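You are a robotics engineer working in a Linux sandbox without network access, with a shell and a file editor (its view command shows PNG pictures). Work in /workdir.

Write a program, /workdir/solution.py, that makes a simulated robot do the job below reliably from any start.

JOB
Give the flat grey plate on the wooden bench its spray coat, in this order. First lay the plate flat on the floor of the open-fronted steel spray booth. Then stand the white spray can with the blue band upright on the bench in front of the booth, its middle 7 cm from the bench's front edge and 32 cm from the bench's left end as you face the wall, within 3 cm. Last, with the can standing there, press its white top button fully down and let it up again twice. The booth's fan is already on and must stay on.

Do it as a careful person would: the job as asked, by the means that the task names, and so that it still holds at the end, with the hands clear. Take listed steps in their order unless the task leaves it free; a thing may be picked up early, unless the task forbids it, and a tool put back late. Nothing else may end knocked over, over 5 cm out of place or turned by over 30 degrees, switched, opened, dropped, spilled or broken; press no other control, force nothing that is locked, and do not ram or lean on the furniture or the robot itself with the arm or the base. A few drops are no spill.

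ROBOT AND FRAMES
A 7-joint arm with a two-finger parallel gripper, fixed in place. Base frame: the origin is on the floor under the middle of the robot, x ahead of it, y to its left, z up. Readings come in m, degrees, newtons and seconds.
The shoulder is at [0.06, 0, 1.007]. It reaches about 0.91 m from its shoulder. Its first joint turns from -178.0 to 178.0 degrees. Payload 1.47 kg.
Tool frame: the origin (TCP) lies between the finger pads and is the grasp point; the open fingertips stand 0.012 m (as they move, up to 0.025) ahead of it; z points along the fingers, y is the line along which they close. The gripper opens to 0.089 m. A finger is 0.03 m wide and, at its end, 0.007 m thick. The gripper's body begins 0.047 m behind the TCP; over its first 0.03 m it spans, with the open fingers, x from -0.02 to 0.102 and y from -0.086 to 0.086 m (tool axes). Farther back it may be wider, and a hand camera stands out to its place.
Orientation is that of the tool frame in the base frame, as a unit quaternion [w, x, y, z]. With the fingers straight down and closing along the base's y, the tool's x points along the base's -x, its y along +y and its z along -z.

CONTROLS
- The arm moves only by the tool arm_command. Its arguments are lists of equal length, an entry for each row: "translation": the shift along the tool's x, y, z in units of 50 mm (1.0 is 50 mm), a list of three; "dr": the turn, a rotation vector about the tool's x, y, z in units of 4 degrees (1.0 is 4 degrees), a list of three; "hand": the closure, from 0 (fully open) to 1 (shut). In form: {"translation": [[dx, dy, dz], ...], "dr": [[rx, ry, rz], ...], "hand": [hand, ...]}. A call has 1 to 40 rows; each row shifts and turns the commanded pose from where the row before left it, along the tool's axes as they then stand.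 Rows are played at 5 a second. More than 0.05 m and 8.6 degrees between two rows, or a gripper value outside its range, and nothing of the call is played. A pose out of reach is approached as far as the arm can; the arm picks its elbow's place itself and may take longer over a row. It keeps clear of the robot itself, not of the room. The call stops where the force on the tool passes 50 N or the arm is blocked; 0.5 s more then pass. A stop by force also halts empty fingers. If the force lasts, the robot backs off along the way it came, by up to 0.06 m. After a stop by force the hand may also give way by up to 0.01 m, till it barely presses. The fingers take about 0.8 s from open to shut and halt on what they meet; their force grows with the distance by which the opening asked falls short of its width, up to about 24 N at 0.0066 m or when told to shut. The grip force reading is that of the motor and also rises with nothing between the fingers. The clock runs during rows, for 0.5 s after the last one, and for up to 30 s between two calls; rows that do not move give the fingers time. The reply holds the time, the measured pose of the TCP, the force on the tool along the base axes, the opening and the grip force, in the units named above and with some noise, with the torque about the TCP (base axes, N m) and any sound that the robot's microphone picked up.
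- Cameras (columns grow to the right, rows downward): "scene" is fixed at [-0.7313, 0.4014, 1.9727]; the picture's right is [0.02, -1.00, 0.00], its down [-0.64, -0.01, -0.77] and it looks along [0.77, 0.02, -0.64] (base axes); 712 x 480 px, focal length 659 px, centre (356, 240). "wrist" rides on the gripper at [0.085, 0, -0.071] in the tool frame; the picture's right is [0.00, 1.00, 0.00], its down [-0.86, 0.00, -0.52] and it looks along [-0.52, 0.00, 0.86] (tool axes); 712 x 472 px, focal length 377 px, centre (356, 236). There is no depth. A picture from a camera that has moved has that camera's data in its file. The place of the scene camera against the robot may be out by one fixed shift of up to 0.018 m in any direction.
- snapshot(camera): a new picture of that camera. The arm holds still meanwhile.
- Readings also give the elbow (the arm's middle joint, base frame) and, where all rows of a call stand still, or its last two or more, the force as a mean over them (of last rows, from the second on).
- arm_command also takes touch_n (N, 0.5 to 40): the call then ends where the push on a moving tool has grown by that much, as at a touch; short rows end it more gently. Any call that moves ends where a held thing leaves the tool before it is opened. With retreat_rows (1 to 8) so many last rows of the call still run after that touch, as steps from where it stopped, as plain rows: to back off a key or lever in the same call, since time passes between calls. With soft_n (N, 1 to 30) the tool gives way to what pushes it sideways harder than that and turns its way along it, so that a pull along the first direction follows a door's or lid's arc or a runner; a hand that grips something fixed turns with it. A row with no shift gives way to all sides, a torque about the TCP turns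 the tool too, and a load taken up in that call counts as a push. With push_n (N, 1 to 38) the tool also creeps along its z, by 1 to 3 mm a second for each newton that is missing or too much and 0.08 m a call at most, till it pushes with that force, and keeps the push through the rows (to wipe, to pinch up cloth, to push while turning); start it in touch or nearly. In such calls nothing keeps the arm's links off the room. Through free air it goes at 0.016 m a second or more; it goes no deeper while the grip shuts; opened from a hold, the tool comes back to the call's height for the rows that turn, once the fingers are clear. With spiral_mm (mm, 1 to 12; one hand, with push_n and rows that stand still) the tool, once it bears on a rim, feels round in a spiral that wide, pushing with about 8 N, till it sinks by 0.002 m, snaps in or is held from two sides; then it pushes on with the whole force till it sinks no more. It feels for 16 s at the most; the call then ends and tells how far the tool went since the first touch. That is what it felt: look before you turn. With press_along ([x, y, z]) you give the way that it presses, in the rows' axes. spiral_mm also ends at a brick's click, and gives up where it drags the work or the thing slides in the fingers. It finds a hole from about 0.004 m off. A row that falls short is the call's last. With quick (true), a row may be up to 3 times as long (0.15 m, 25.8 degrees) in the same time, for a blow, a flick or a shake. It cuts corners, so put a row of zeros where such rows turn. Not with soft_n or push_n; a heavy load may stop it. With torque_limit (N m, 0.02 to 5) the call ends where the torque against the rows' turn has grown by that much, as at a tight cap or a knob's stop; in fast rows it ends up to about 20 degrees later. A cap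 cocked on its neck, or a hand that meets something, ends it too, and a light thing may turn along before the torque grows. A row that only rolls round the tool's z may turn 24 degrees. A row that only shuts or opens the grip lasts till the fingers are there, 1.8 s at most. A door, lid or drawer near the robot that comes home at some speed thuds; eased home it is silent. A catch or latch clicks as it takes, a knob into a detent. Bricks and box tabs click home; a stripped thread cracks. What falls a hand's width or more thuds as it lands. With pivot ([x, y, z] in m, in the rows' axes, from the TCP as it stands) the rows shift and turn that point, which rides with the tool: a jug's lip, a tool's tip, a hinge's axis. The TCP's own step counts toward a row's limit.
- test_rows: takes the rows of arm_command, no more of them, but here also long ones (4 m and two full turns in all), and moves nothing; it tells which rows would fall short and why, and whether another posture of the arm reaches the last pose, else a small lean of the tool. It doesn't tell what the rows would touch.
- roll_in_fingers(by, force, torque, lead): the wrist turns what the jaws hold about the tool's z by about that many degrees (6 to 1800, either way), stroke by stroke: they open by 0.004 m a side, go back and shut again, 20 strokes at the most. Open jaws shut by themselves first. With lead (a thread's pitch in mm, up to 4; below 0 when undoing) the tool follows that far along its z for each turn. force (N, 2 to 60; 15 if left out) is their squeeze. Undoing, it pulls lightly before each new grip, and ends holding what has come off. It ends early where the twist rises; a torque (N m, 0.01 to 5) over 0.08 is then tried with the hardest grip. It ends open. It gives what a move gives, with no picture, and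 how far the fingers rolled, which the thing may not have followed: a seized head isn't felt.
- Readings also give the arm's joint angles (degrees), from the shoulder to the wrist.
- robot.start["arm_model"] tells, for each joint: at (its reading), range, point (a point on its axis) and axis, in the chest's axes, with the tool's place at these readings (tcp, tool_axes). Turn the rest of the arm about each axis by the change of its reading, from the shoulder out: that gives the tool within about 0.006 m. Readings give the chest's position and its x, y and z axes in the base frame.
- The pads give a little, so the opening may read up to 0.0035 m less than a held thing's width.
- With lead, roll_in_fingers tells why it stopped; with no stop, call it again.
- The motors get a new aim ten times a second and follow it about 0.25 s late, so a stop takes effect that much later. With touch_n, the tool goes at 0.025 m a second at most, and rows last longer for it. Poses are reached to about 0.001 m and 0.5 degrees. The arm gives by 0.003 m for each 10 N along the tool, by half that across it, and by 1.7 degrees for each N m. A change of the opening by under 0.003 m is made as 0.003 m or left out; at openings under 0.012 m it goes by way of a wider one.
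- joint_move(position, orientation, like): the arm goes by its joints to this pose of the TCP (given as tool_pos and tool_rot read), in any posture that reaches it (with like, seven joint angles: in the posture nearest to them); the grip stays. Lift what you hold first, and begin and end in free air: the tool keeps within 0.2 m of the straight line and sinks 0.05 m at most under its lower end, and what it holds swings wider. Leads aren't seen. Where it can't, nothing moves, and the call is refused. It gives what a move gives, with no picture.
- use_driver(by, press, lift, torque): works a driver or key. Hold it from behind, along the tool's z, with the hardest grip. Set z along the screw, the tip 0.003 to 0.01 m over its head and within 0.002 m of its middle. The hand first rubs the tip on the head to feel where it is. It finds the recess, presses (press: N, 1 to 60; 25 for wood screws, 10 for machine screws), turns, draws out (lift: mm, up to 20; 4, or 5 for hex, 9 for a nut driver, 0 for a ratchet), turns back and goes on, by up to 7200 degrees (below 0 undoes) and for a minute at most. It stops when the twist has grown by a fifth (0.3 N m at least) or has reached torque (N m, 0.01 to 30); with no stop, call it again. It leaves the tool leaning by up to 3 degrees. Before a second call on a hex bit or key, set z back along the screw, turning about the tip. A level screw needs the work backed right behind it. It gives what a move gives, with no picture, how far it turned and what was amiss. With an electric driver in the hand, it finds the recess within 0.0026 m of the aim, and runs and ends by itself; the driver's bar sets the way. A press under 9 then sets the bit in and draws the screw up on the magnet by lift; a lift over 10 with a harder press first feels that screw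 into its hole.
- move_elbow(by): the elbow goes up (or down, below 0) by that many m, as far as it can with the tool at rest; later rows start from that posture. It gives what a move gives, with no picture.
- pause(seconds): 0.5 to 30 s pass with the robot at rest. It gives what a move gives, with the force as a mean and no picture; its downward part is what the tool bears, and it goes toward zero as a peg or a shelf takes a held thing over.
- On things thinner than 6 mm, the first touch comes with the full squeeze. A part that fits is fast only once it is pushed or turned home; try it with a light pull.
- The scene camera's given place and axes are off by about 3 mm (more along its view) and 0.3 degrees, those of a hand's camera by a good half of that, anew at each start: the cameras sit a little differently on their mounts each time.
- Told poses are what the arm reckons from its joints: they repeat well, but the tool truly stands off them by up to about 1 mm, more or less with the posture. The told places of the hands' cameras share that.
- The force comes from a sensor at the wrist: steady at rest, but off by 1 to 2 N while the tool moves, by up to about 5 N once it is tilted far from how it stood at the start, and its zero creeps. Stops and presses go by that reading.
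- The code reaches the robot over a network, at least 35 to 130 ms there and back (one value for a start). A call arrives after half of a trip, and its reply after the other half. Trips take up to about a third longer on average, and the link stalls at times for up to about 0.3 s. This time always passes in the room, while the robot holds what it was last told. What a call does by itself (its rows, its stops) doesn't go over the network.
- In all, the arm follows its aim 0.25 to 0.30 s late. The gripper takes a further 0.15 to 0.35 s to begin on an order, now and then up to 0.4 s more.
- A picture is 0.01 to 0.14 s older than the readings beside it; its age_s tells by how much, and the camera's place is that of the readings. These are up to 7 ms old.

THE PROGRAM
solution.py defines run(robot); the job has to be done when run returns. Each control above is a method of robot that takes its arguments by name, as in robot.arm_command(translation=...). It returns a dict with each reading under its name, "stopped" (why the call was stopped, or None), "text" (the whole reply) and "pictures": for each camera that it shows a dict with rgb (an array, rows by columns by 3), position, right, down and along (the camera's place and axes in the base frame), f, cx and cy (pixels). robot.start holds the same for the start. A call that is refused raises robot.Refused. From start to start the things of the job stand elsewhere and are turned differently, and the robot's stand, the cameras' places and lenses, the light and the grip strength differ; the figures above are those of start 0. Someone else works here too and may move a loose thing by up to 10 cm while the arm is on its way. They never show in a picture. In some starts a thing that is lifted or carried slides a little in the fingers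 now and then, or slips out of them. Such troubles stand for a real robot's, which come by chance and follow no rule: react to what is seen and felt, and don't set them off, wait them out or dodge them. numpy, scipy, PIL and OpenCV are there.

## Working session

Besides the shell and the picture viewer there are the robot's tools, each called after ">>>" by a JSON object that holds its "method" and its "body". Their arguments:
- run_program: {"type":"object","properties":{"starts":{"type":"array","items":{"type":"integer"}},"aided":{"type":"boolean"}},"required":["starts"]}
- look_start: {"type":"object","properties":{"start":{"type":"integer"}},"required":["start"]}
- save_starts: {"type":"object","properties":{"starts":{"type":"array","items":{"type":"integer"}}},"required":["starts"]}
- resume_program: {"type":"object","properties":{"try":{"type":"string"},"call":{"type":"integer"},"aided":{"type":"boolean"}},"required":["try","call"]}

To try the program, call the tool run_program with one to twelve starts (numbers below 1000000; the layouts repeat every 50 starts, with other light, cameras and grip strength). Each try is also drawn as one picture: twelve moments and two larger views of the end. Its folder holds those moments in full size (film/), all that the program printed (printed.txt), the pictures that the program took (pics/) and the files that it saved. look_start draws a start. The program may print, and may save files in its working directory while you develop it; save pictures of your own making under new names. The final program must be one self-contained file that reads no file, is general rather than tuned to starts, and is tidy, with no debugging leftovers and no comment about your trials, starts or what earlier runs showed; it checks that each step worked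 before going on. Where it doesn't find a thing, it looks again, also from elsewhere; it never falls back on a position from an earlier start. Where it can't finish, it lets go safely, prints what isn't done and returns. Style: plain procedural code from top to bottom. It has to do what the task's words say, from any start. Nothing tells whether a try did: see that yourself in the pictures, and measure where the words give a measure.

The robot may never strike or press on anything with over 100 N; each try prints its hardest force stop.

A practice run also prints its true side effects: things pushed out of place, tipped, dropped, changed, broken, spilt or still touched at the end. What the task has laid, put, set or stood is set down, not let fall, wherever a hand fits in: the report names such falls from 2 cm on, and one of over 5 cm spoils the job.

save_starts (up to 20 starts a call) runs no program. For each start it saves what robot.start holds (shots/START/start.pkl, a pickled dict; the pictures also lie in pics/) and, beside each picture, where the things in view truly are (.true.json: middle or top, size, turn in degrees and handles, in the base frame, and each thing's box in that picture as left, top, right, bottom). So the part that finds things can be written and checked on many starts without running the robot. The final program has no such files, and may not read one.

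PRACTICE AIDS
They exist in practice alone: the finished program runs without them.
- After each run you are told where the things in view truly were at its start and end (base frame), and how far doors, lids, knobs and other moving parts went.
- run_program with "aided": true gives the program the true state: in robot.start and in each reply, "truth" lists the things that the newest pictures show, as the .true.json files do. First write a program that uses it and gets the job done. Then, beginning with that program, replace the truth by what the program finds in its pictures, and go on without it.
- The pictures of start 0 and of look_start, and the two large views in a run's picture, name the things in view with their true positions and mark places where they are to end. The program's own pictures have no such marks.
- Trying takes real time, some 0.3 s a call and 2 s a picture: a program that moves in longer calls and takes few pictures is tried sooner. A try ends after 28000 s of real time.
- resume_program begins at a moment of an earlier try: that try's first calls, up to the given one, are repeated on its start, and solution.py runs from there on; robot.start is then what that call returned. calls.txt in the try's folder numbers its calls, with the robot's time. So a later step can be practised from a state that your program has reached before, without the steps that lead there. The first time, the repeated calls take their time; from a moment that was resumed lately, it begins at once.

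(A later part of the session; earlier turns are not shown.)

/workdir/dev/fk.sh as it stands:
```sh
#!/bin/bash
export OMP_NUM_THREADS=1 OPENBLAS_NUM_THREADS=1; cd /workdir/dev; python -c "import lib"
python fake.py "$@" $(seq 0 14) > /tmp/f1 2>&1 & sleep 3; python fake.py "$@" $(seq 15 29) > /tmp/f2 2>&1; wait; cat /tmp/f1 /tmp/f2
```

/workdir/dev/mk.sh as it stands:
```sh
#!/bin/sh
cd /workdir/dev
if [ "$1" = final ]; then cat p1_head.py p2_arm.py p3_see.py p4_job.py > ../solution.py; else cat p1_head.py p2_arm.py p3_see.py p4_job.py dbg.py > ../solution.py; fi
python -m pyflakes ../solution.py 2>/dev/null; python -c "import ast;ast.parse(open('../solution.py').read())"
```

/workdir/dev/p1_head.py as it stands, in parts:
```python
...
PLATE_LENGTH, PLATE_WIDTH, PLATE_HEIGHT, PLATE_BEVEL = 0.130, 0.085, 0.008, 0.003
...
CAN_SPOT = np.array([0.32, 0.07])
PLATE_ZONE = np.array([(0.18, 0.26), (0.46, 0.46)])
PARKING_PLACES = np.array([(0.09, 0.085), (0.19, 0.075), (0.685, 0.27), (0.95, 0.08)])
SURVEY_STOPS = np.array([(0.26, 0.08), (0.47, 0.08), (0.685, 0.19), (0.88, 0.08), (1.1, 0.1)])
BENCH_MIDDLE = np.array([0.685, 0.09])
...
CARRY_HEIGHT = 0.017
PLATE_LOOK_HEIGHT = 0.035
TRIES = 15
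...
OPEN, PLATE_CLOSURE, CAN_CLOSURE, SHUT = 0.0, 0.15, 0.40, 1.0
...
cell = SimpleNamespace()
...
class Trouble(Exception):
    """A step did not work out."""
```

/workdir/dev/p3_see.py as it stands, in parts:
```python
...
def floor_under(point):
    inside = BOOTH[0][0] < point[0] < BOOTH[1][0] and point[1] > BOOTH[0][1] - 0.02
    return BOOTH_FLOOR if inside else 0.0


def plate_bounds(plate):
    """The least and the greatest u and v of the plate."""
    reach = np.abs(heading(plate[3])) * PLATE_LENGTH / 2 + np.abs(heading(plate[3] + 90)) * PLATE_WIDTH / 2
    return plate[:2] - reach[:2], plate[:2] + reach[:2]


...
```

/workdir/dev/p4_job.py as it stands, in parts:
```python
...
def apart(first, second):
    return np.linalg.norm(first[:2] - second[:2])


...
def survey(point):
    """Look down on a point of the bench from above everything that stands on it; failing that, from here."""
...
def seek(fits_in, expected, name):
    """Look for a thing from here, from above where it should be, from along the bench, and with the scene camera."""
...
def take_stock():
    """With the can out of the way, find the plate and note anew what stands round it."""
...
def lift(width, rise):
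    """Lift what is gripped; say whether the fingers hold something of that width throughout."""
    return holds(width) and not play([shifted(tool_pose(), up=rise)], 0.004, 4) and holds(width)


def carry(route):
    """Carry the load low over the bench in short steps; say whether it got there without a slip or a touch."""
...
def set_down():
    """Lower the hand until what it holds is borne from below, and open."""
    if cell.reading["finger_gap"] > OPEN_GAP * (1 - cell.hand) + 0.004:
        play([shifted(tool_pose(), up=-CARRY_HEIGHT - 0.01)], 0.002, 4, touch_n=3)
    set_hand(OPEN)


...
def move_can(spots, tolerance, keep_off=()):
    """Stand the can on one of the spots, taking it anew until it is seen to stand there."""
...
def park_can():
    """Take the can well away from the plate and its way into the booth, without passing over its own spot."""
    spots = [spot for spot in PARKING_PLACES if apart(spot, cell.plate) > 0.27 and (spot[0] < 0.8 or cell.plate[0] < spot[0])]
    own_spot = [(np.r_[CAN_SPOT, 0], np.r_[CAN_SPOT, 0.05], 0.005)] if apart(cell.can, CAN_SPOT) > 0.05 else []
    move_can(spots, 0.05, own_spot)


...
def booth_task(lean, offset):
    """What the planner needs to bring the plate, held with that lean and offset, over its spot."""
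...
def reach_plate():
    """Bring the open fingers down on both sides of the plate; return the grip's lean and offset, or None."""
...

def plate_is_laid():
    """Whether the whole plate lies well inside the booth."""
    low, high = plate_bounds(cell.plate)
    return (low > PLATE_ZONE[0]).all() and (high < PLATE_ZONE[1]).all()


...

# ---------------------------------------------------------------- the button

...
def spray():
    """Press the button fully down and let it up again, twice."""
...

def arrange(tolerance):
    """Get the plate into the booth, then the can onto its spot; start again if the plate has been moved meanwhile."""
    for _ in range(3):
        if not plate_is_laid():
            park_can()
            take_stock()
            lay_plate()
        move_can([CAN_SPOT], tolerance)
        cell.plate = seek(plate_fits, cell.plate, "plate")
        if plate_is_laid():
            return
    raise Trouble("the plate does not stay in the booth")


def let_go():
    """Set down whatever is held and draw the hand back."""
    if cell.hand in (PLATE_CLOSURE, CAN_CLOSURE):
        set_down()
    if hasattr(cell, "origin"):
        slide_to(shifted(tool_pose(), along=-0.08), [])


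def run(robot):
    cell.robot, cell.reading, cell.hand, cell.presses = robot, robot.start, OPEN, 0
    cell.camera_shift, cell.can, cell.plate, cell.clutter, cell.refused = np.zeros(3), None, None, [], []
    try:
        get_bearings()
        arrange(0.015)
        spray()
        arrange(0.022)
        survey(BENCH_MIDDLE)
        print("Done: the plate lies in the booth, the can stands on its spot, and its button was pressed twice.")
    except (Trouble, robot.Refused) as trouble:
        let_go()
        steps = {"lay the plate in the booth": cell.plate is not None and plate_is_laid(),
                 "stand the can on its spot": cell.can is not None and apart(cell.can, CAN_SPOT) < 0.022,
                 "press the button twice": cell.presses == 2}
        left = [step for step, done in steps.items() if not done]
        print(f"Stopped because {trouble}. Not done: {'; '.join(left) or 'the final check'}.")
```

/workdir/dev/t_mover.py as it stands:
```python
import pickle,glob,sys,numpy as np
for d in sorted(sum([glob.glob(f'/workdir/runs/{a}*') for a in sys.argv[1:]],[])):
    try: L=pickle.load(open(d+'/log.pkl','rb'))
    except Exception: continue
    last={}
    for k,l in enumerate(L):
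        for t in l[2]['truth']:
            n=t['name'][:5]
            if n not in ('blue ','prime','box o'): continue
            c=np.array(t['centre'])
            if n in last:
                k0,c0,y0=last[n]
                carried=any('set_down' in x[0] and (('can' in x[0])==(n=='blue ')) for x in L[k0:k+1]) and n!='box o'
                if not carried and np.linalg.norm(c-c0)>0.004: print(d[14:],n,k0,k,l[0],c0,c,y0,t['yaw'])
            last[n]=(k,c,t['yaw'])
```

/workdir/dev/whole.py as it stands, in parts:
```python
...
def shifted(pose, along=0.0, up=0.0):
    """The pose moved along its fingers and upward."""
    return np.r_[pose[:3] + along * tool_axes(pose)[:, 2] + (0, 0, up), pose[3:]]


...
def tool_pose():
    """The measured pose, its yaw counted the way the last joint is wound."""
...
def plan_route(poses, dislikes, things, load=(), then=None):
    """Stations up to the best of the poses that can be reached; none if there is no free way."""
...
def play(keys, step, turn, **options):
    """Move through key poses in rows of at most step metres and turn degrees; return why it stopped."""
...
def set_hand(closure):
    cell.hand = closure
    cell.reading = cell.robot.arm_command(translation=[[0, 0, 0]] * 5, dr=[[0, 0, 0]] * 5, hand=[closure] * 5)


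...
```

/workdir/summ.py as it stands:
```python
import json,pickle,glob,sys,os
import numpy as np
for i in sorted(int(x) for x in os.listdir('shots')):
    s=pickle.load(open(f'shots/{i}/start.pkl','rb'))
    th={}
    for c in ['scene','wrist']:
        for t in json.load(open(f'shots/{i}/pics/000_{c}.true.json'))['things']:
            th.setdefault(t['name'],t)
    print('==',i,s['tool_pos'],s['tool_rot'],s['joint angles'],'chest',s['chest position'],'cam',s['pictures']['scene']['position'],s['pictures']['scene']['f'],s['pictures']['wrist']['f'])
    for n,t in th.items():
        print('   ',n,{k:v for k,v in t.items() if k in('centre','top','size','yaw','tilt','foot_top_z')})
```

```bash
cd /workdir/dev; python - <<'E'
import re
s=open('p4_job.py').read()
a=s.index('def plate_is_laid():'); b=s.index('# ---------------------------------------------------------------- the button')
s=s[:a]+'''def plate_within(zone):
    low, high = plate_bounds(cell.plate)
    return (low > zone[0]).all() and (high < zone[1]).all()


def lay_plate():
    """Lay the plate in the middle of the booth's floor, taking it anew while it is off that and within reach."""
    with suppress(Trouble):
        for _ in range(TRIES):
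            if plate_within(BOOTH_MIDDLE):
                break
            hold = reach_plate()
            if hold is None:
                continue
            set_hand(PLATE_CLOSURE)
            if lift(PLATE_WIDTH, CARRY_HEIGHT - floor_under(tool_pose())):
                carry(plan_route(*booth_task(*hold)))
            set_down()
            play([shifted(tool_pose(), up=PLATE_LOOK_HEIGHT)], 0.006, 4)
            cell.plate = seek(plate_fits, tool_pose(), "plate")
    if not plate_within(BOOTH_INSIDE):
        raise Trouble("the plate could not be brought into the booth")


'''+s[b:]
a=s.index('def arrange(tolerance):'); b=s.index('def let_go():')
s=s[:a]+'''def arrange():
    """Get the plate into the booth, then the can onto its spot; start again if the plate has been moved meanwhile."""
    for _ in range(3):
        park_can()
        take_stock()
        lay_plate()
        move_can([CAN_SPOT], 0.015)
        laid, cell.plate = cell.plate, seek(plate_fits, cell.plate, "plate")
        if plate_within(BOOTH_MIDDLE) or apart(laid, cell.plate) < 0.015:
            return
    raise Trouble("the plate does not stay in the booth")


def finish():
    """See that the can and the plate are still in place, and take the hand out of the way."""
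    move_can([CAN_SPOT], 0.022)
    cell.plate = seek(plate_fits, cell.plate, "plate")
    if not plate_within(BOOTH_INSIDE):
        raise Trouble("the plate has left the booth")
    survey(BENCH_MIDDLE)


'''+s[b:]
s=s.replace('''        arrange(0.015)
        spray()
        arrange(0.022)
        survey(BENCH_MIDDLE)
''','''        arrange()
        spray()
        finish()
''').replace('cell.plate is not None and plate_is_laid()','cell.plate is not None and plate_within(BOOTH_INSIDE)')
open('p4_job.py','w').write(s)
h=open('p1_head.py').read()
h=h.replace('PLATE_ZONE = np.array([(0.18, 0.26), (0.46, 0.46)])\n','BOOTH_MIDDLE = np.array([(0.18, 0.26), (0.46, 0.46)])\nBOOTH_INSIDE = np.array([(0.075, 0.18), (0.565, 0.58)])\n')
open('p1_head.py','w').write(h)
E
grep -n "PLATE_ZONE\|plate_is_laid" *.py | grep -v bak; ./mk.sh; time MV=1 ./fk.sh | cut -c1-170
```

```text
whole.py:64:PLATE_ZONE = np.array([(0.18, 0.26), (0.46, 0.46)])
whole.py:1069:def plate_is_laid():
whole.py:1072:    return (low > PLATE_ZONE[0]).all() and (high < PLATE_ZONE[1]).all()
whole.py:1078:        if plate_is_laid():
whole.py:1148:        if not plate_is_laid():
whole.py:1154:        if plate_is_laid():
whole.py:1179:        steps = {"lay the plate in the booth": cell.plate is not None and plate_is_laid(),
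0 OK cpu 10 clock 249 calls 250 minc (0.02, 'take_stock>survey>tr>travel>hop') minz 0.015 elbow 0.16 room 15 j2 -52 reach_can(138,35) ->160@0.1 reach_pla(133,10) ->129@0.
1 OK cpu 10 clock 306 calls 307 minc (0.02, 'arrange>lay_plate>ca>carry>hop') minz 0.015 elbow 0.15 room 15 j2 -68 reach_can(83,35) ->163@0.1 reach_pla(-99,-10) ->220@0.3
2 OK cpu 12 clock 265 calls 265 minc (0.024, 'lay_plate>reach_plate>tr>travel>hop') minz 0.014 elbow 0.19 room 11 j2 -59 reach_can(74,35) ->162@0.1 reach_pla(50,10) ->70@
3 OK cpu 11 clock 290 calls 291 minc (0.025, 'arrange>lay_plate>ca>carry>hop') minz 0.014 elbow 0.17 room 12 j2 -65 reach_can(94,35) ->161@0.1 reach_pla(-95,-10) ->-54@0.
4 OK cpu 12 clock 309 calls 310 minc (0.019, 'lay_plate>reach_plate>tr>travel>hop') minz 0.015 elbow 0.13 room 9 j2 -74 reach_can(43,35) ->160@0.1 reach_pla(66,20) ->63@0
5 OK cpu 10 clock 255 calls 256 minc (0.024, 'finish>survey>tr>travel>hop') minz 0.014 elbow 0.15 room 16 j2 -59 reach_can(97,35) ->96@0.1 reach_pla(144,20) ->142@0.3 rea
6 OK cpu 12 clock 300 calls 301 minc (0.012, 'arrange>lay_plate>ca>carry>hop') minz 0.015 elbow 0.14 room 12 j2 -65 reach_can(120,35) ->118@0.1 reach_pla(109,-10) ->248@0
7 OK cpu 6 clock 210 calls 214 minc (0.022, 'one>run>arrange>lay_plate>lift') minz 0.015 elbow 0.14 room 13 j2 -58 reach_can(59,35) ->124@0.1 reach_pla(-67,-10) ->16@0.3 
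8 OK cpu 14 clock 271 calls 274 minc (0.021, 'one>run>arrange>lay_plate>lift') minz 0.014 elbow 0.15 room 12 j2 -60 reach_can(85,35) ->84@0.1 reach_pla(150,-10) ->201@0.3
9 OK cpu 12 clock 296 calls 297 minc (0.021, 'take_stock>survey>tr>travel>hop') minz 0.015 elbow 0.10 room 13 j2 -78 reach_can(86,35) ->84@0.1 reach_pla(155,-10) ->243@0.
10 OK cpu 11 clock 280 calls 281 minc (0.024, 'take_stock>survey>tr>travel>hop') minz 0.015 elbow 0.14 room 16 j2 -67 reach_can(85,35) ->80@0.1 reach_pla(170,0) ->122@0.3
11 OK cpu 12 clock 284 calls 285 minc (0.024, 'arrange>lay_plate>ca>carry>hop') minz 0.014 elbow 0.22 room 9 j2 -52 reach_can(69,35) ->154@0.1 reach_pla(135,20) ->103@0.3
12 OK cpu 10 clock 288 calls 289 minc (0.024, 'finish>survey>tr>travel>hop') minz 0.015 elbow 0.16 room 17 j2 -67 reach_can(67,35) ->83@0.1 reach_pla(23,-10) ->199@0.3 re
13 OK cpu 10 clock 266 calls 267 minc (0.025, 'spray>hover_over_button>tr>travel>hop') minz 0.015 elbow 0.21 room 3 j2 -54 reach_can(90,35) ->161@0.1 reach_pla(239,-20) -
14 OK cpu 11 clock 260 calls 260 minc (0.02, 'arrange>park_can>move_can>reach_can>slide_to') minz 0.015 elbow 0.14 room 13 j2 -66 reach_can(137,48) ->175@0.1 reach_pla(87
15 OK cpu 12 clock 296 calls 297 minc (0.018, 'take_stock>survey>tr>travel>hop') minz 0.014 elbow 0.18 room 8 j2 -63 reach_can(70,35) ->169@0.1 reach_pla(166,20) ->103@0.
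16 OK cpu 11 clock 274 calls 275 minc (0.025, 'arrange>lay_plate>ca>carry>hop') minz 0.015 elbow 0.15 room 16 j2 -58 reach_can(110,35) ->160@0.1 reach_pla(68,10) ->69@0.3
17 OK cpu 11 clock 255 calls 256 minc (0.022, 'finish>survey>tr>travel>hop') minz 0.015 elbow 0.14 room 13 j2 -53 reach_can(124,35) ->123@0.1 reach_pla(60,10) ->109@0.3 r
18 OK cpu 6 clock 158 calls 162 minc (0.025, 'spray>hover_over_button>tr>travel>hop') minz 0.015 elbow 0.17 room 17 j2 -52 reach_can(135,35) ->160@0.1 reach_pla(163,10) -
19 OK cpu 10 clock 268 calls 268 minc (0.025, 'spray>hover_over_button>tr>travel>hop') minz 0.015 elbow 0.17 room 13 j2 -60 reach_can(20,48) ->170@0.2 reach_pla(-8,-10) -
20 OK cpu 11 clock 299 calls 300 minc (0.02, 'arrange>lay_plate>ca>carry>hop') minz 0.015 elbow 0.14 room 19 j2 -71 reach_can(56,35) ->153@0.1 reach_pla(-12,-10) ->135@0.
21 OK cpu 12 clock 315 calls 315 minc (0.019, 'lay_plate>reach_plate>tr>travel>hop') minz 0.015 elbow 0.16 room 3 j2 -67 reach_can(79,48) ->169@0.1 reach_pla(4,-20) ->223
22 OK cpu 10 clock 281 calls 282 minc (0.022, 'finish>survey>tr>travel>hop') minz 0.015 elbow 0.11 room 5 j2 -66 reach_can(131,35) ->160@0.1 reach_pla(169,-10) ->279@0.3 
23 OK cpu 15 clock 222 calls 224 minc (0.025, 'move_can>carry_can>ca>carry>hop') minz 0.015 elbow 0.15 room 21 j2 -65 reach_can(164,35) ->174@0.1 reach_pla(208,0) ->231@0
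24 OK cpu 11 clock 314 calls 315 minc (0.015, '<module>>one>run>arrange>lay_plate') minz 0.015 elbow 0.16 room 15 j2 -59 reach_can(67,35) ->169@0.1 reach_pla(-56,0) ->208
25 OK cpu 11 clock 283 calls 282 minc (0.02, 'run>arrange>park_can>move_can>set_down') minz 0.015 elbow 0.18 room 3 j2 -56 reach_can(43,35) ->163@0.2 reach_pla(-7,20) ->6
26 OK cpu 7 clock 178 calls 181 minc (0.023, 'arrange>lay_plate>ca>carry>hop') minz 0.015 elbow 0.19 room 16 j2 -57 reach_can(137,48) ->167@0.1 reach_pla(84,10) ->91@0.3 
27 OK cpu 12 clock 275 calls 276 minc (0.022, 'arrange>lay_plate>ca>carry>hop') minz 0.015 elbow 0.16 room 16 j2 -51 reach_can(89,35) ->172@0.1 reach_pla(-95,-10) ->-55@0
28 OK cpu 7 clock 176 calls 180 minc (0.025, 'move_can>reach_can>tr>travel>hop') minz 0.015 elbow 0.21 room 8 j2 -55 reach_can(124,35) ->116@0.1 reach_pla(72,20) ->82@0.3
29 OK cpu 10 clock 292 calls 293 minc (0.026, 'spray>hover_over_button>tr>travel>hop') minz 0.015 elbow 0.20 room 7 j2 -58 reach_can(80,35) ->169@0.1 reach_pla(-117,-20) 
real	2m43.398s
user	5m13.575s
sys	0m3.249s
```

>>> {"method": "run_program", "body": {"starts": [12,23,24,4,21,62,73,74,57,65], "aided": true}}

```text
start 12: the program ran to its end; ended at 333 s after 273 calls; force stops 0; side effects: none; picture: runs/013_start12/film.png
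truly, at the start (base frame, m): primed frame badge middle [0.378, -0.449, 0.904], turned -67.0 degrees; spray booth floor top [0.69, 0.05, 0.904], turned -90.0 degrees; blue spray paint can middle [0.415, -0.477, 1.0], turned 23.0 degrees; paint bench top top [0.635, -0.28, 0.9], turned 0.0 degrees; spray can button middle [0.415, -0.477, 1.104], slid to -0.0 (shut 0.0, open 0.004); spray booth fan switch middle [0.499, -0.03, 1.34], turned to 90.0 degrees (shut 0.0, open 90.0)
truly, at the end (base frame, m): primed frame badge middle [0.686, 0.04, 0.908], turned -116.0 degrees; spray booth floor top [0.69, 0.05, 0.904], turned -90.0 degrees; blue spray paint can middle [0.402, 0.052, 0.992], turned 39.0 degrees; paint bench top top [0.635, -0.28, 0.9], turned 0.0 degrees; spray can button middle [0.402, 0.052, 1.096], slid to -0.0 (shut 0.0, open 0.004); spray booth fan switch middle [0.499, -0.03, 1.34], turned to 90.0 degrees (shut 0.0, open 90.0); drying cabinet door middle [0.559, -0.637, 1.133], turned to 0.0 degrees (shut 0.0, open 110.0)
truly, parts that move: spray can button slides from 0 (shut) to 4 (open) mm: -0 at the start, -0 to 4 on the way, -0 at the end; spray booth fan switch turns from 0 (shut) to 90 (open) degrees: 90 at the start, 90 to 90 on the way, 90 at the end; drying cabinet door turns from 0 (shut) to 110 (open) degrees: 0 at the start, 0 to 0 on the way, 0 at the end; drying cabinet start key slides from 0 (shut) to 4 (open) mm: -0 at the start, -0 to -0 on the way, -0 at the end
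Done: the plate lies in the booth, the can stands on its spot, and its button was pressed twice.

start 23: the program ran to its end; ended at 266 s after 224 calls; force stops 0; side effects: none; picture: runs/013_start23/film.png
truly, at the start (base frame, m): primed frame badge middle [0.425, 0.058, 0.904], turned 118.0 degrees; spray booth floor top [0.69, 0.25, 0.904], turned -90.0 degrees; blue spray paint can middle [0.386, 0.083, 1.0], turned -152.0 degrees; spray can button middle [0.386, 0.083, 1.104], slid to -0.0 (shut 0.0, open 0.004); spray booth fan switch middle [0.499, 0.17, 1.34], turned to 90.0 degrees (shut 0.0, open 90.0)
truly, at the end (base frame, m): primed frame badge middle [0.686, 0.239, 0.908], turned 96.0 degrees; spray booth floor top [0.69, 0.25, 0.904], turned -90.0 degrees; blue spray paint can middle [0.401, 0.249, 0.992], turned -144.0 degrees; paint bench top top [0.635, -0.08, 0.9], turned 0.0 degrees; spray can button middle [0.401, 0.249, 1.096], slid to -0.0 (shut 0.0, open 0.004); spray booth fan switch middle [0.499, 0.17, 1.34], turned to 90.0 degrees (shut 0.0, open 90.0); drying cabinet door middle [0.559, -0.437, 1.133], turned to 0.0 degrees (shut 0.0, open 110.0); box of gauze pads middle [0.45, -0.396, 0.952], turned 70.0 degrees
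truly, parts that move: spray can button slides from 0 (shut) to 4 (open) mm: -0 at the start, -0 to 4 on the way, -0 at the end; spray booth fan switch turns from 0 (shut) to 90 (open) degrees: 90 at the start, 90 to 90 on the way, 90 at the end; drying cabinet door turns from 0 (shut) to 110 (open) degrees: 0 at the start, 0 to 0 on the way, 0 at the end; drying cabinet start key slides from 0 (shut) to 4 (open) mm: -0 at the start, -0 to -0 on the way, -0 at the end
Done: the plate lies in the booth, the can stands on its spot, and its button was pressed twice.

start 24: the program ran to its end; ended at 276 s after 243 calls; force stops 0; side effects: none; picture: runs/013_start24/film.png
truly, at the start (base frame, m): primed frame badge middle [0.569, -0.026, 0.904], turned -101.0 degrees; spray booth floor top [0.382, 0.523, 0.904], turned -45.0 degrees; blue spray paint can middle [0.584, -0.07, 1.0], turned -11.0 degrees; paint bench top top [0.576, 0.251, 0.9], turned 45.0 degrees; spray can button middle [0.584, -0.07, 1.104], slid to -0.0 (shut 0.0, open 0.004)
truly, at the end (base frame, m): primed frame badge middle [0.389, 0.513, 0.908], turned -17.0 degrees; spray booth floor top [0.382, 0.523, 0.904], turned -45.0 degrees; blue spray paint can middle [0.177, 0.32, 0.992], turned 82.0 degrees; paint bench top top [0.576, 0.251, 0.9], turned 45.0 degrees; spray can button middle [0.177, 0.32, 1.096], slid to -0.0 (shut 0.0, open 0.004); box of gauze pads middle [0.671, -0.106, 0.952], turned 115.0 degrees; drying cabinet door middle [0.775, -0.056, 1.133], turned to 0.0 degrees (shut 0.0, open 110.0)
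truly, parts that move: spray can button slides from 0 (shut) to 4 (open) mm: -0 at the start, -0 to 4 on the way, -0 at the end; drying cabinet door turns from 0 (shut) to 110 (open) degrees: 0 at the start, 0 to 0 on the way, 0 at the end; drying cabinet start key slides from 0 (shut) to 4 (open) mm: -0 at the start, -0 to -0 on the way, -0 at the end
Done: the plate lies in the booth, the can stands on its spot, and its button was pressed twice.

start 4: the program ran to its end; ended at 300 s after 252 calls; force stops 0; side effects: none; picture: runs/013_start4/film.png
truly, at the start (base frame, m): primed frame badge middle [0.585, -0.112, 0.904], turned -159.0 degrees; spray booth floor top [0.453, 0.452, 0.904], turned -45.0 degrees; blue spray paint can middle [0.556, -0.148, 1.0], turned -69.0 degrees; paint bench top top [0.647, 0.18, 0.9], turned 45.0 degrees; spray can button middle [0.556, -0.148, 1.104], slid to -0.0 (shut 0.0, open 0.004); spray booth fan switch middle [0.374, 0.261, 1.34], turned to 90.0 degrees (shut 0.0, open 90.0)
truly, at the end (base frame, m): primed frame badge middle [0.457, 0.443, 0.908], turned 168.0 degrees; spray booth floor top [0.453, 0.452, 0.904], turned -45.0 degrees; blue spray paint can middle [0.248, 0.249, 0.992], turned 46.0 degrees; paint bench top top [0.647, 0.18, 0.9], turned 45.0 degrees; spray can button middle [0.248, 0.249, 1.096], slid to -0.0 (shut 0.0, open 0.004); spray booth fan switch middle [0.374, 0.261, 1.34], turned to 90.0 degrees (shut 0.0, open 90.0); drying cabinet door middle [0.845, -0.126, 1.133], turned to 0.0 degrees (shut 0.0, open 110.0)
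truly, parts that move: spray can button slides from 0 (shut) to 4 (open) mm: -0 at the start, -0 to 4 on the way, -0 at the end; spray booth fan switch turns from 0 (shut) to 90 (open) degrees: 90 at the start, 90 to 90 on the way, 90 at the end; drying cabinet door turns from 0 (shut) to 110 (open) degrees: 0 at the start, 0 to 0 on the way, 0 at the end; drying cabinet start key slides from 0 (shut) to 4 (open) mm: -0 at the start, -0 to -0 on the way, -0 at the end
Done: the plate lies in the booth, the can stands on its spot, and its button was pressed twice.

start 21: the program ran to its end; ended at 323 s after 281 calls; force stops 0; side effects: none; picture: runs/013_start21/film.png
truly, at the start (base frame, m): primed frame badge middle [0.529, 0.185, 0.904], turned -41.0 degrees; blue spray paint can middle [0.574, 0.176, 1.0], turned 49.0 degrees; paint bench top top [0.576, 0.251, 0.9], turned 45.0 degrees; spray can button middle [0.574, 0.176, 1.104], slid to -0.0 (shut 0.0, open 0.004); spray booth fan switch middle [0.303, 0.331, 1.34], turned to 90.0 degrees (shut 0.0, open 90.0)
truly, at the end (base frame, m): primed frame badge middle [0.383, 0.514, 0.908], turned -167.0 degrees; spray booth floor top [0.382, 0.523, 0.904], turned -45.0 degrees; blue spray paint can middle [0.177, 0.319, 0.992], turned 159.0 degrees; paint bench top top [0.576, 0.251, 0.9], turned 45.0 degrees; spray can button middle [0.177, 0.319, 1.096], slid to -0.0 (shut 0.0, open 0.004); spray booth fan switch middle [0.303, 0.331, 1.34], turned to 90.0 degrees (shut 0.0, open 90.0); drying cabinet door middle [0.775, -0.056, 1.133], turned to 0.0 degrees (shut 0.0, open 110.0)
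truly, parts that move: spray can button slides from 0 (shut) to 4 (open) mm: -0 at the start, -0 to 4 on the way, -0 at the end; spray booth fan switch turns from 0 (shut) to 90 (open) degrees: 90 at the start, 90 to 90 on the way, 90 at the end; drying cabinet door turns from 0 (shut) to 110 (open) degrees: 0 at the start, 0 to 0 on the way, 0 at the end; drying cabinet start key slides from 0 (shut) to 4 (open) mm: -0 at the start, -0 to -0 on the way, -0 at the end
Done: the plate lies in the booth, the can stands on its spot, and its button was pressed twice.

start 62: the program ran to its end; ended at 291 s after 250 calls; force stops 0; side effects: none; picture: runs/013_start62/film.png
truly, at the start (base frame, m): primed frame badge middle [0.378, -0.449, 0.904], turned -67.0 degrees; spray booth floor top [0.69, 0.05, 0.904], turned -90.0 degrees; blue spray paint can middle [0.415, -0.477, 1.0], turned 23.0 degrees; paint bench top top [0.635, -0.28, 0.9], turned 0.0 degrees; spray can button middle [0.415, -0.477, 1.104], slid to -0.0 (shut 0.0, open 0.004); spray booth fan switch middle [0.499, -0.03, 1.34], turned to 90.0 degrees (shut 0.0, open 90.0)
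truly, at the end (base frame, m): primed frame badge middle [0.687, 0.041, 0.908], turned -41.0 degrees; spray booth floor top [0.69, 0.05, 0.904], turned -90.0 degrees; blue spray paint can middle [0.403, 0.051, 0.992], turned -21.0 degrees; paint bench top top [0.635, -0.28, 0.9], turned 0.0 degrees; spray can button middle [0.403, 0.051, 1.096], slid to -0.0 (shut 0.0, open 0.004); spray booth fan switch middle [0.499, -0.03, 1.34], turned to 90.0 degrees (shut 0.0, open 90.0); drying cabinet door middle [0.559, -0.637, 1.133], turned to 0.0 degrees (shut 0.0, open 110.0)
truly, parts that move: spray can button slides from 0 (shut) to 4 (open) mm: -0 at the start, -0 to 4 on the way, -0 at the end; spray booth fan switch turns from 0 (shut) to 90 (open) degrees: 90 at the start, 90 to 90 on the way, 90 at the end; drying cabinet door turns from 0 (shut) to 110 (open) degrees: 0 at the start, 0 to 0 on the way, 0 at the end; drying cabinet start key slides from 0 (shut) to 4 (open) mm: -0 at the start, -0 to -0 on the way, -0 at the end
Done: the plate lies in the booth, the can stands on its spot, and its button was pressed twice.

start 73: the program ran to its end; ended at 266 s after 218 calls; force stops 0; side effects: none; picture: runs/013_start73/film.png
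truly, at the start (base frame, m): primed frame badge middle [0.425, 0.058, 0.904], turned 118.0 degrees; spray booth floor top [0.69, 0.25, 0.904], turned -90.0 degrees; blue spray paint can middle [0.386, 0.083, 1.0], turned -152.0 degrees; paint bench top top [0.635, -0.08, 0.9], turned 0.0 degrees; spray can button middle [0.386, 0.083, 1.104], slid to -0.0 (shut 0.0, open 0.004); spray booth fan switch middle [0.499, 0.17, 1.34], turned to 90.0 degrees (shut 0.0, open 90.0)
truly, at the end (base frame, m): primed frame badge middle [0.686, 0.24, 0.908], turned 51.0 degrees; spray booth floor top [0.69, 0.25, 0.904], turned -90.0 degrees; blue spray paint can middle [0.401, 0.25, 0.992], turned -145.0 degrees; paint bench top top [0.635, -0.08, 0.9], turned 0.0 degrees; spray can button middle [0.401, 0.25, 1.096], slid to -0.0 (shut 0.0, open 0.004); spray booth fan switch middle [0.499, 0.17, 1.34], turned to 90.0 degrees (shut 0.0, open 90.0); drying cabinet door middle [0.559, -0.437, 1.133], turned to 0.0 degrees (shut 0.0, open 110.0); box of gauze pads middle [0.45, -0.396, 0.952], turned 70.0 degrees
truly, parts that move: spray can button slides from 0 (shut) to 4 (open) mm: -0 at the start, -0 to 4 on the way, -0 at the end; spray booth fan switch turns from 0 (shut) to 90 (open) degrees: 90 at the start, 90 to 90 on the way, 90 at the end; drying cabinet door turns from 0 (shut) to 110 (open) degrees: 0 at the start, 0 to 0 on the way, 0 at the end; drying cabinet start key slides from 0 (shut) to 4 (open) mm: -0 at the start, -0 to -0 on the way, -0 at the end
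Done: the plate lies in the booth, the can stands on its spot, and its button was pressed twice.

start 74: the program ran to its end; ended at 292 s after 249 calls; force stops 0; side effects: none; picture: runs/013_start74/film.png
truly, at the start (base frame, m): primed frame badge middle [0.569, -0.026, 0.904], turned -101.0 degrees; spray booth floor top [0.382, 0.523, 0.904], turned -45.0 degrees; blue spray paint can middle [0.584, -0.07, 1.0], turned -11.0 degrees; paint bench top top [0.576, 0.251, 0.9], turned 45.0 degrees; spray can button middle [0.584, -0.07, 1.104], slid to -0.0 (shut 0.0, open 0.004); spray booth fan switch middle [0.303, 0.331, 1.34], turned to 90.0 degrees (shut 0.0, open 90.0)
truly, at the end (base frame, m): primed frame badge middle [0.385, 0.514, 0.908], turned -18.0 degrees; spray booth floor top [0.382, 0.523, 0.904], turned -45.0 degrees; blue spray paint can middle [0.177, 0.321, 0.992], turned 81.0 degrees; paint bench top top [0.576, 0.251, 0.9], turned 45.0 degrees; spray can button middle [0.177, 0.321, 1.096], slid to -0.0 (shut 0.0, open 0.004); spray booth fan switch middle [0.303, 0.331, 1.34], turned to 90.0 degrees (shut 0.0, open 90.0); box of gauze pads middle [0.671, -0.106, 0.952], turned 115.0 degrees; drying cabinet door middle [0.775, -0.056, 1.133], turned to 0.0 degrees (shut 0.0, open 110.0)
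truly, parts that move: spray can button slides from 0 (shut) to 4 (open) mm: -0 at the start, -0 to 4 on the way, -0 at the end; spray booth fan switch turns from 0 (shut) to 90 (open) degrees: 90 at the start, 90 to 90 on the way, 90 at the end; drying cabinet door turns from 0 (shut) to 110 (open) degrees: 0 at the start, 0 to 0 on the way, 0 at the end; drying cabinet start key slides from 0 (shut) to 4 (open) mm: -0 at the start, -0 to -0 on the way, -0 at the end
Done: the plate lies in the booth, the can stands on its spot, and its button was pressed twice.

start 57: the program ran to its end; ended at 334 s after 279 calls; force stops 0; side effects: none; picture: runs/013_start57/film.png
truly, at the start (base frame, m): primed frame badge middle [0.682, -0.061, 0.904], turned 68.0 degrees; blue spray paint can middle [0.676, -0.015, 1.0], turned 158.0 degrees; paint bench top top [0.576, 0.322, 0.9], turned 45.0 degrees; spray can button middle [0.675, -0.015, 1.104], slid to -0.0 (shut 0.0, open 0.004); spray booth fan switch middle [0.303, 0.402, 1.34], turned to 90.0 degrees (shut 0.0, open 90.0)
truly, at the end (base frame, m): primed frame badge middle [0.388, 0.584, 0.908], turned 136.0 degrees; spray booth floor top [0.382, 0.594, 0.904], turned -45.0 degrees; blue spray paint can middle [0.178, 0.391, 0.992], turned 162.0 degrees; paint bench top top [0.576, 0.322, 0.9], turned 45.0 degrees; spray can button middle [0.178, 0.391, 1.096], slid to -0.0 (shut 0.0, open 0.004); spray booth fan switch middle [0.303, 0.402, 1.34], turned to 90.0 degrees (shut 0.0, open 90.0); drying cabinet door middle [0.775, 0.015, 1.133], turned to 0.0 degrees (shut 0.0, open 110.0)
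truly, parts that move: spray can button slides from 0 (shut) to 4 (open) mm: -0 at the start, -0 to 4 on the way, -0 at the end; spray booth fan switch turns from 0 (shut) to 90 (open) degrees: 90 at the start, 90 to 90 on the way, 90 at the end; drying cabinet door turns from 0 (shut) to 110 (open) degrees: 0 at the start, 0 to 0 on the way, 0 at the end; drying cabinet start key slides from 0 (shut) to 4 (open) mm: -0 at the start, -0 to -0 on the way, -0 at the end
Done: the plate lies in the booth, the can stands on its spot, and its button was pressed twice.

start 65: the program ran to its end; ended at 396 s after 325 calls; force stops 0; side effects: none; picture: runs/013_start65/film.png
truly, at the start (base frame, m): primed frame badge middle [0.622, -0.072, 0.904], turned 121.0 degrees; spray booth floor top [0.382, 0.523, 0.904], turned -45.0 degrees; blue spray paint can middle [0.582, -0.05, 1.0], turned -149.0 degrees; paint bench top top [0.576, 0.251, 0.9], turned 45.0 degrees; spray can button middle [0.582, -0.05, 1.104], slid to -0.0 (shut 0.0, open 0.004)
truly, at the end (base frame, m): primed frame badge middle [0.382, 0.512, 0.908], turned -168.0 degrees; spray booth floor top [0.382, 0.523, 0.904], turned -45.0 degrees; blue spray paint can middle [0.176, 0.318, 0.992], turned -46.0 degrees; paint bench top top [0.576, 0.251, 0.9], turned 45.0 degrees; spray can button middle [0.176, 0.318, 1.096], slid to -0.0 (shut 0.0, open 0.004); spray booth fan switch middle [0.303, 0.331, 1.34], turned to 90.0 degrees (shut 0.0, open 90.0); drying cabinet door middle [0.775, -0.056, 1.133], turned to 0.0 degrees (shut 0.0, open 110.0)
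truly, parts that move: spray can button slides from 0 (shut) to 4 (open) mm: -0 at the start, -0 to 4 on the way, -0 at the end; drying cabinet door turns from 0 (shut) to 110 (open) degrees: 0 at the start, 0 to 0 on the way, 0 at the end; drying cabinet start key slides from 0 (shut) to 4 (open) mm: -0 at the start, -0 to -0 on the way, -0 at the end; spray booth fan switch turns from 0 (shut) to 90 (open) degrees: 90 at the start, 90 to 90 on the way, 90 at the end
Done: the plate lies in the booth, the can stands on its spot, and its button was pressed twice.
```

```bash
cd /workdir/dev; cat summ.py; python summ.py 013 | cut -c1-260; python t_mover.py 013
```

```text
"""short account of runs: python summ.py 010"""
import sys,glob,re,numpy as np
for d in sorted(sum([glob.glob(f'/workdir/runs/{a}*') for a in sys.argv[1:]],[]),key=lambda d:(d[14:17],int(d.split('start')[1]))):
    try: T=open(d+'/log.txt').read()
    except OSError: continue
    c=lambda p:len(re.findall(p,T))
    clock=re.findall(r' t([\d.]+) ',T)[-1]; gaps=[float(x) for x in re.findall(r' c(-?[\d.]+) ',T)[3:]]
    P=lambda name:[np.array(x.split(),float) for x in re.findall(name+r' \[([^\]]*)\]',T)]
    pl,cn,bx=P('prime'),P('blue '),P('box o')
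    flips=sum(int(j.split()[5])<0 for j in re.findall(r' J\[([^\]]*)\]',T))
    print(d[14:],open(d+'/printed.txt').read().strip().split('\n')[-1][:60 if 'Done' not in open(d+'/printed.txt').read() else 4],f't{clock} pics {c("PIC")} ref {c("REFUSED")} flip {flips} carryF {c("carry .* False")} liftF {c("lift .* False")} lifts {c("   lift ")} canF {c("reach_can .* False")} plF {c("reach_plate .* None")} btn {c("push_button .* True")}/{c("push_button .* False")} noroute {c("(0, None)")} seeksurv {c("seek>survey>look")} reach {c("REACH")} minc {min(gaps):.3f}',
          '|',pl[2][:2] if len(pl)>2 else '',bx[-1][:2] if bx else '','->',pl[-1] if pl else '',cn[-1] if cn else '')
013_start4 Done t299.8 pics 31 ref 0 flip 0 carryF 0 liftF 0 lifts 3 canF 0 plF 0 btn 2/0 noroute 0 seeksurv 1 reach 0 minc 0.006 | [0.815 0.055] [1.161 0.085] -> [0.331 0.355 0.008] [0.32  0.07  0.092]
013_start12 Done t333.2 pics 39 ref 0 flip 0 carryF 1 liftF 0 lifts 4 canF 0 plF 1 btn 2/0 noroute 0 seeksurv 2 reach 0 minc 0.023 | [0.816 0.049] [1.161 0.18 ] -> [0.33  0.355 0.008] [0.319 0.071 0.092]
013_start21 Done t322.7 pics 35 ref 0 flip 0 carryF 2 liftF 0 lifts 5 canF 0 plF 0 btn 2/0 noroute 0 seeksurv 1 reach 0 minc 0.009 | [0.662 0.226] [1.089 0.12 ] -> [0.328 0.354 0.008] [0.321 0.07  0.092]
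013_start23 Done t266.0 pics 36 ref 0 flip 0 carryF 1 liftF 0 lifts 4 canF 0 plF 0 btn 2/0 noroute 0 seeksurv 2 reach 0 minc 0.024 | [0.508 0.1  ] [0.965 0.121] -> [0.33  0.355 0.008] [0.32  0.07  0.092]
013_start24 Done t276.2 pics 31 ref 0 flip 0 carryF 0 liftF 0 lifts 3 canF 0 plF 0 btn 2/0 noroute 0 seeksurv 1 reach 0 minc 0.019 | [0.842 0.105] [0.97  0.119] -> [0.333 0.357 0.008] [0.32  0.07  0.092]
013_start57 Done t333.6 pics 40 ref 0 flip 0 carryF 3 liftF 0 lifts 7 canF 0 plF 0 btn 2/0 noroute 0 seeksurv 1 reach 0 minc 0.026 | [1.    0.113] [1.118 0.121] -> [0.329 0.355 0.008] [0.318 0.07  0.092]
013_start62 Done t290.6 pics 36 ref 0 flip 0 carryF 2 liftF 0 lifts 5 canF 0 plF 0 btn 2/0 noroute 0 seeksurv 2 reach 0 minc 0.024 | [0.815 0.045] [1.161 0.178] -> [0.329 0.354 0.008] [0.32  0.07  0.092]
013_start65 Done t395.8 pics 53 ref 0 flip 0 carryF 5 liftF 0 lifts 10 canF 0 plF 0 btn 2/0 noroute 0 seeksurv 6 reach 0 minc 0.022 | [0.912 0.112] [1.111 0.119] -> [0.329 0.352 0.008] [0.321 0.069 0.092]
013_start73 Done t266.3 pics 32 ref 0 flip 0 carryF 0 liftF 0 lifts 3 canF 0 plF 0 btn 2/0 noroute 0 seeksurv 1 reach 0 minc 0.022 | [0.516 0.096] [0.967 0.121] -> [0.331 0.356 0.008] [0.321 0.071 0.092]
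013_start74 Done t291.9 pics 31 ref 0 flip 0 carryF 0 liftF 0 lifts 3 canF 0 plF 0 btn 2/0 noroute 0 seeksurv 1 reach 0 minc 0.018 | [0.84  0.102] [0.97 0.12] -> [0.329 0.355 0.008] [0.319 0.071 0.092]
013_start12 prime 21 22 arrange>lay_plate>reach_plate>look [ 0.378 -0.449  0.904] [ 0.447 -0.505  0.904] -67.0 -68.0
```

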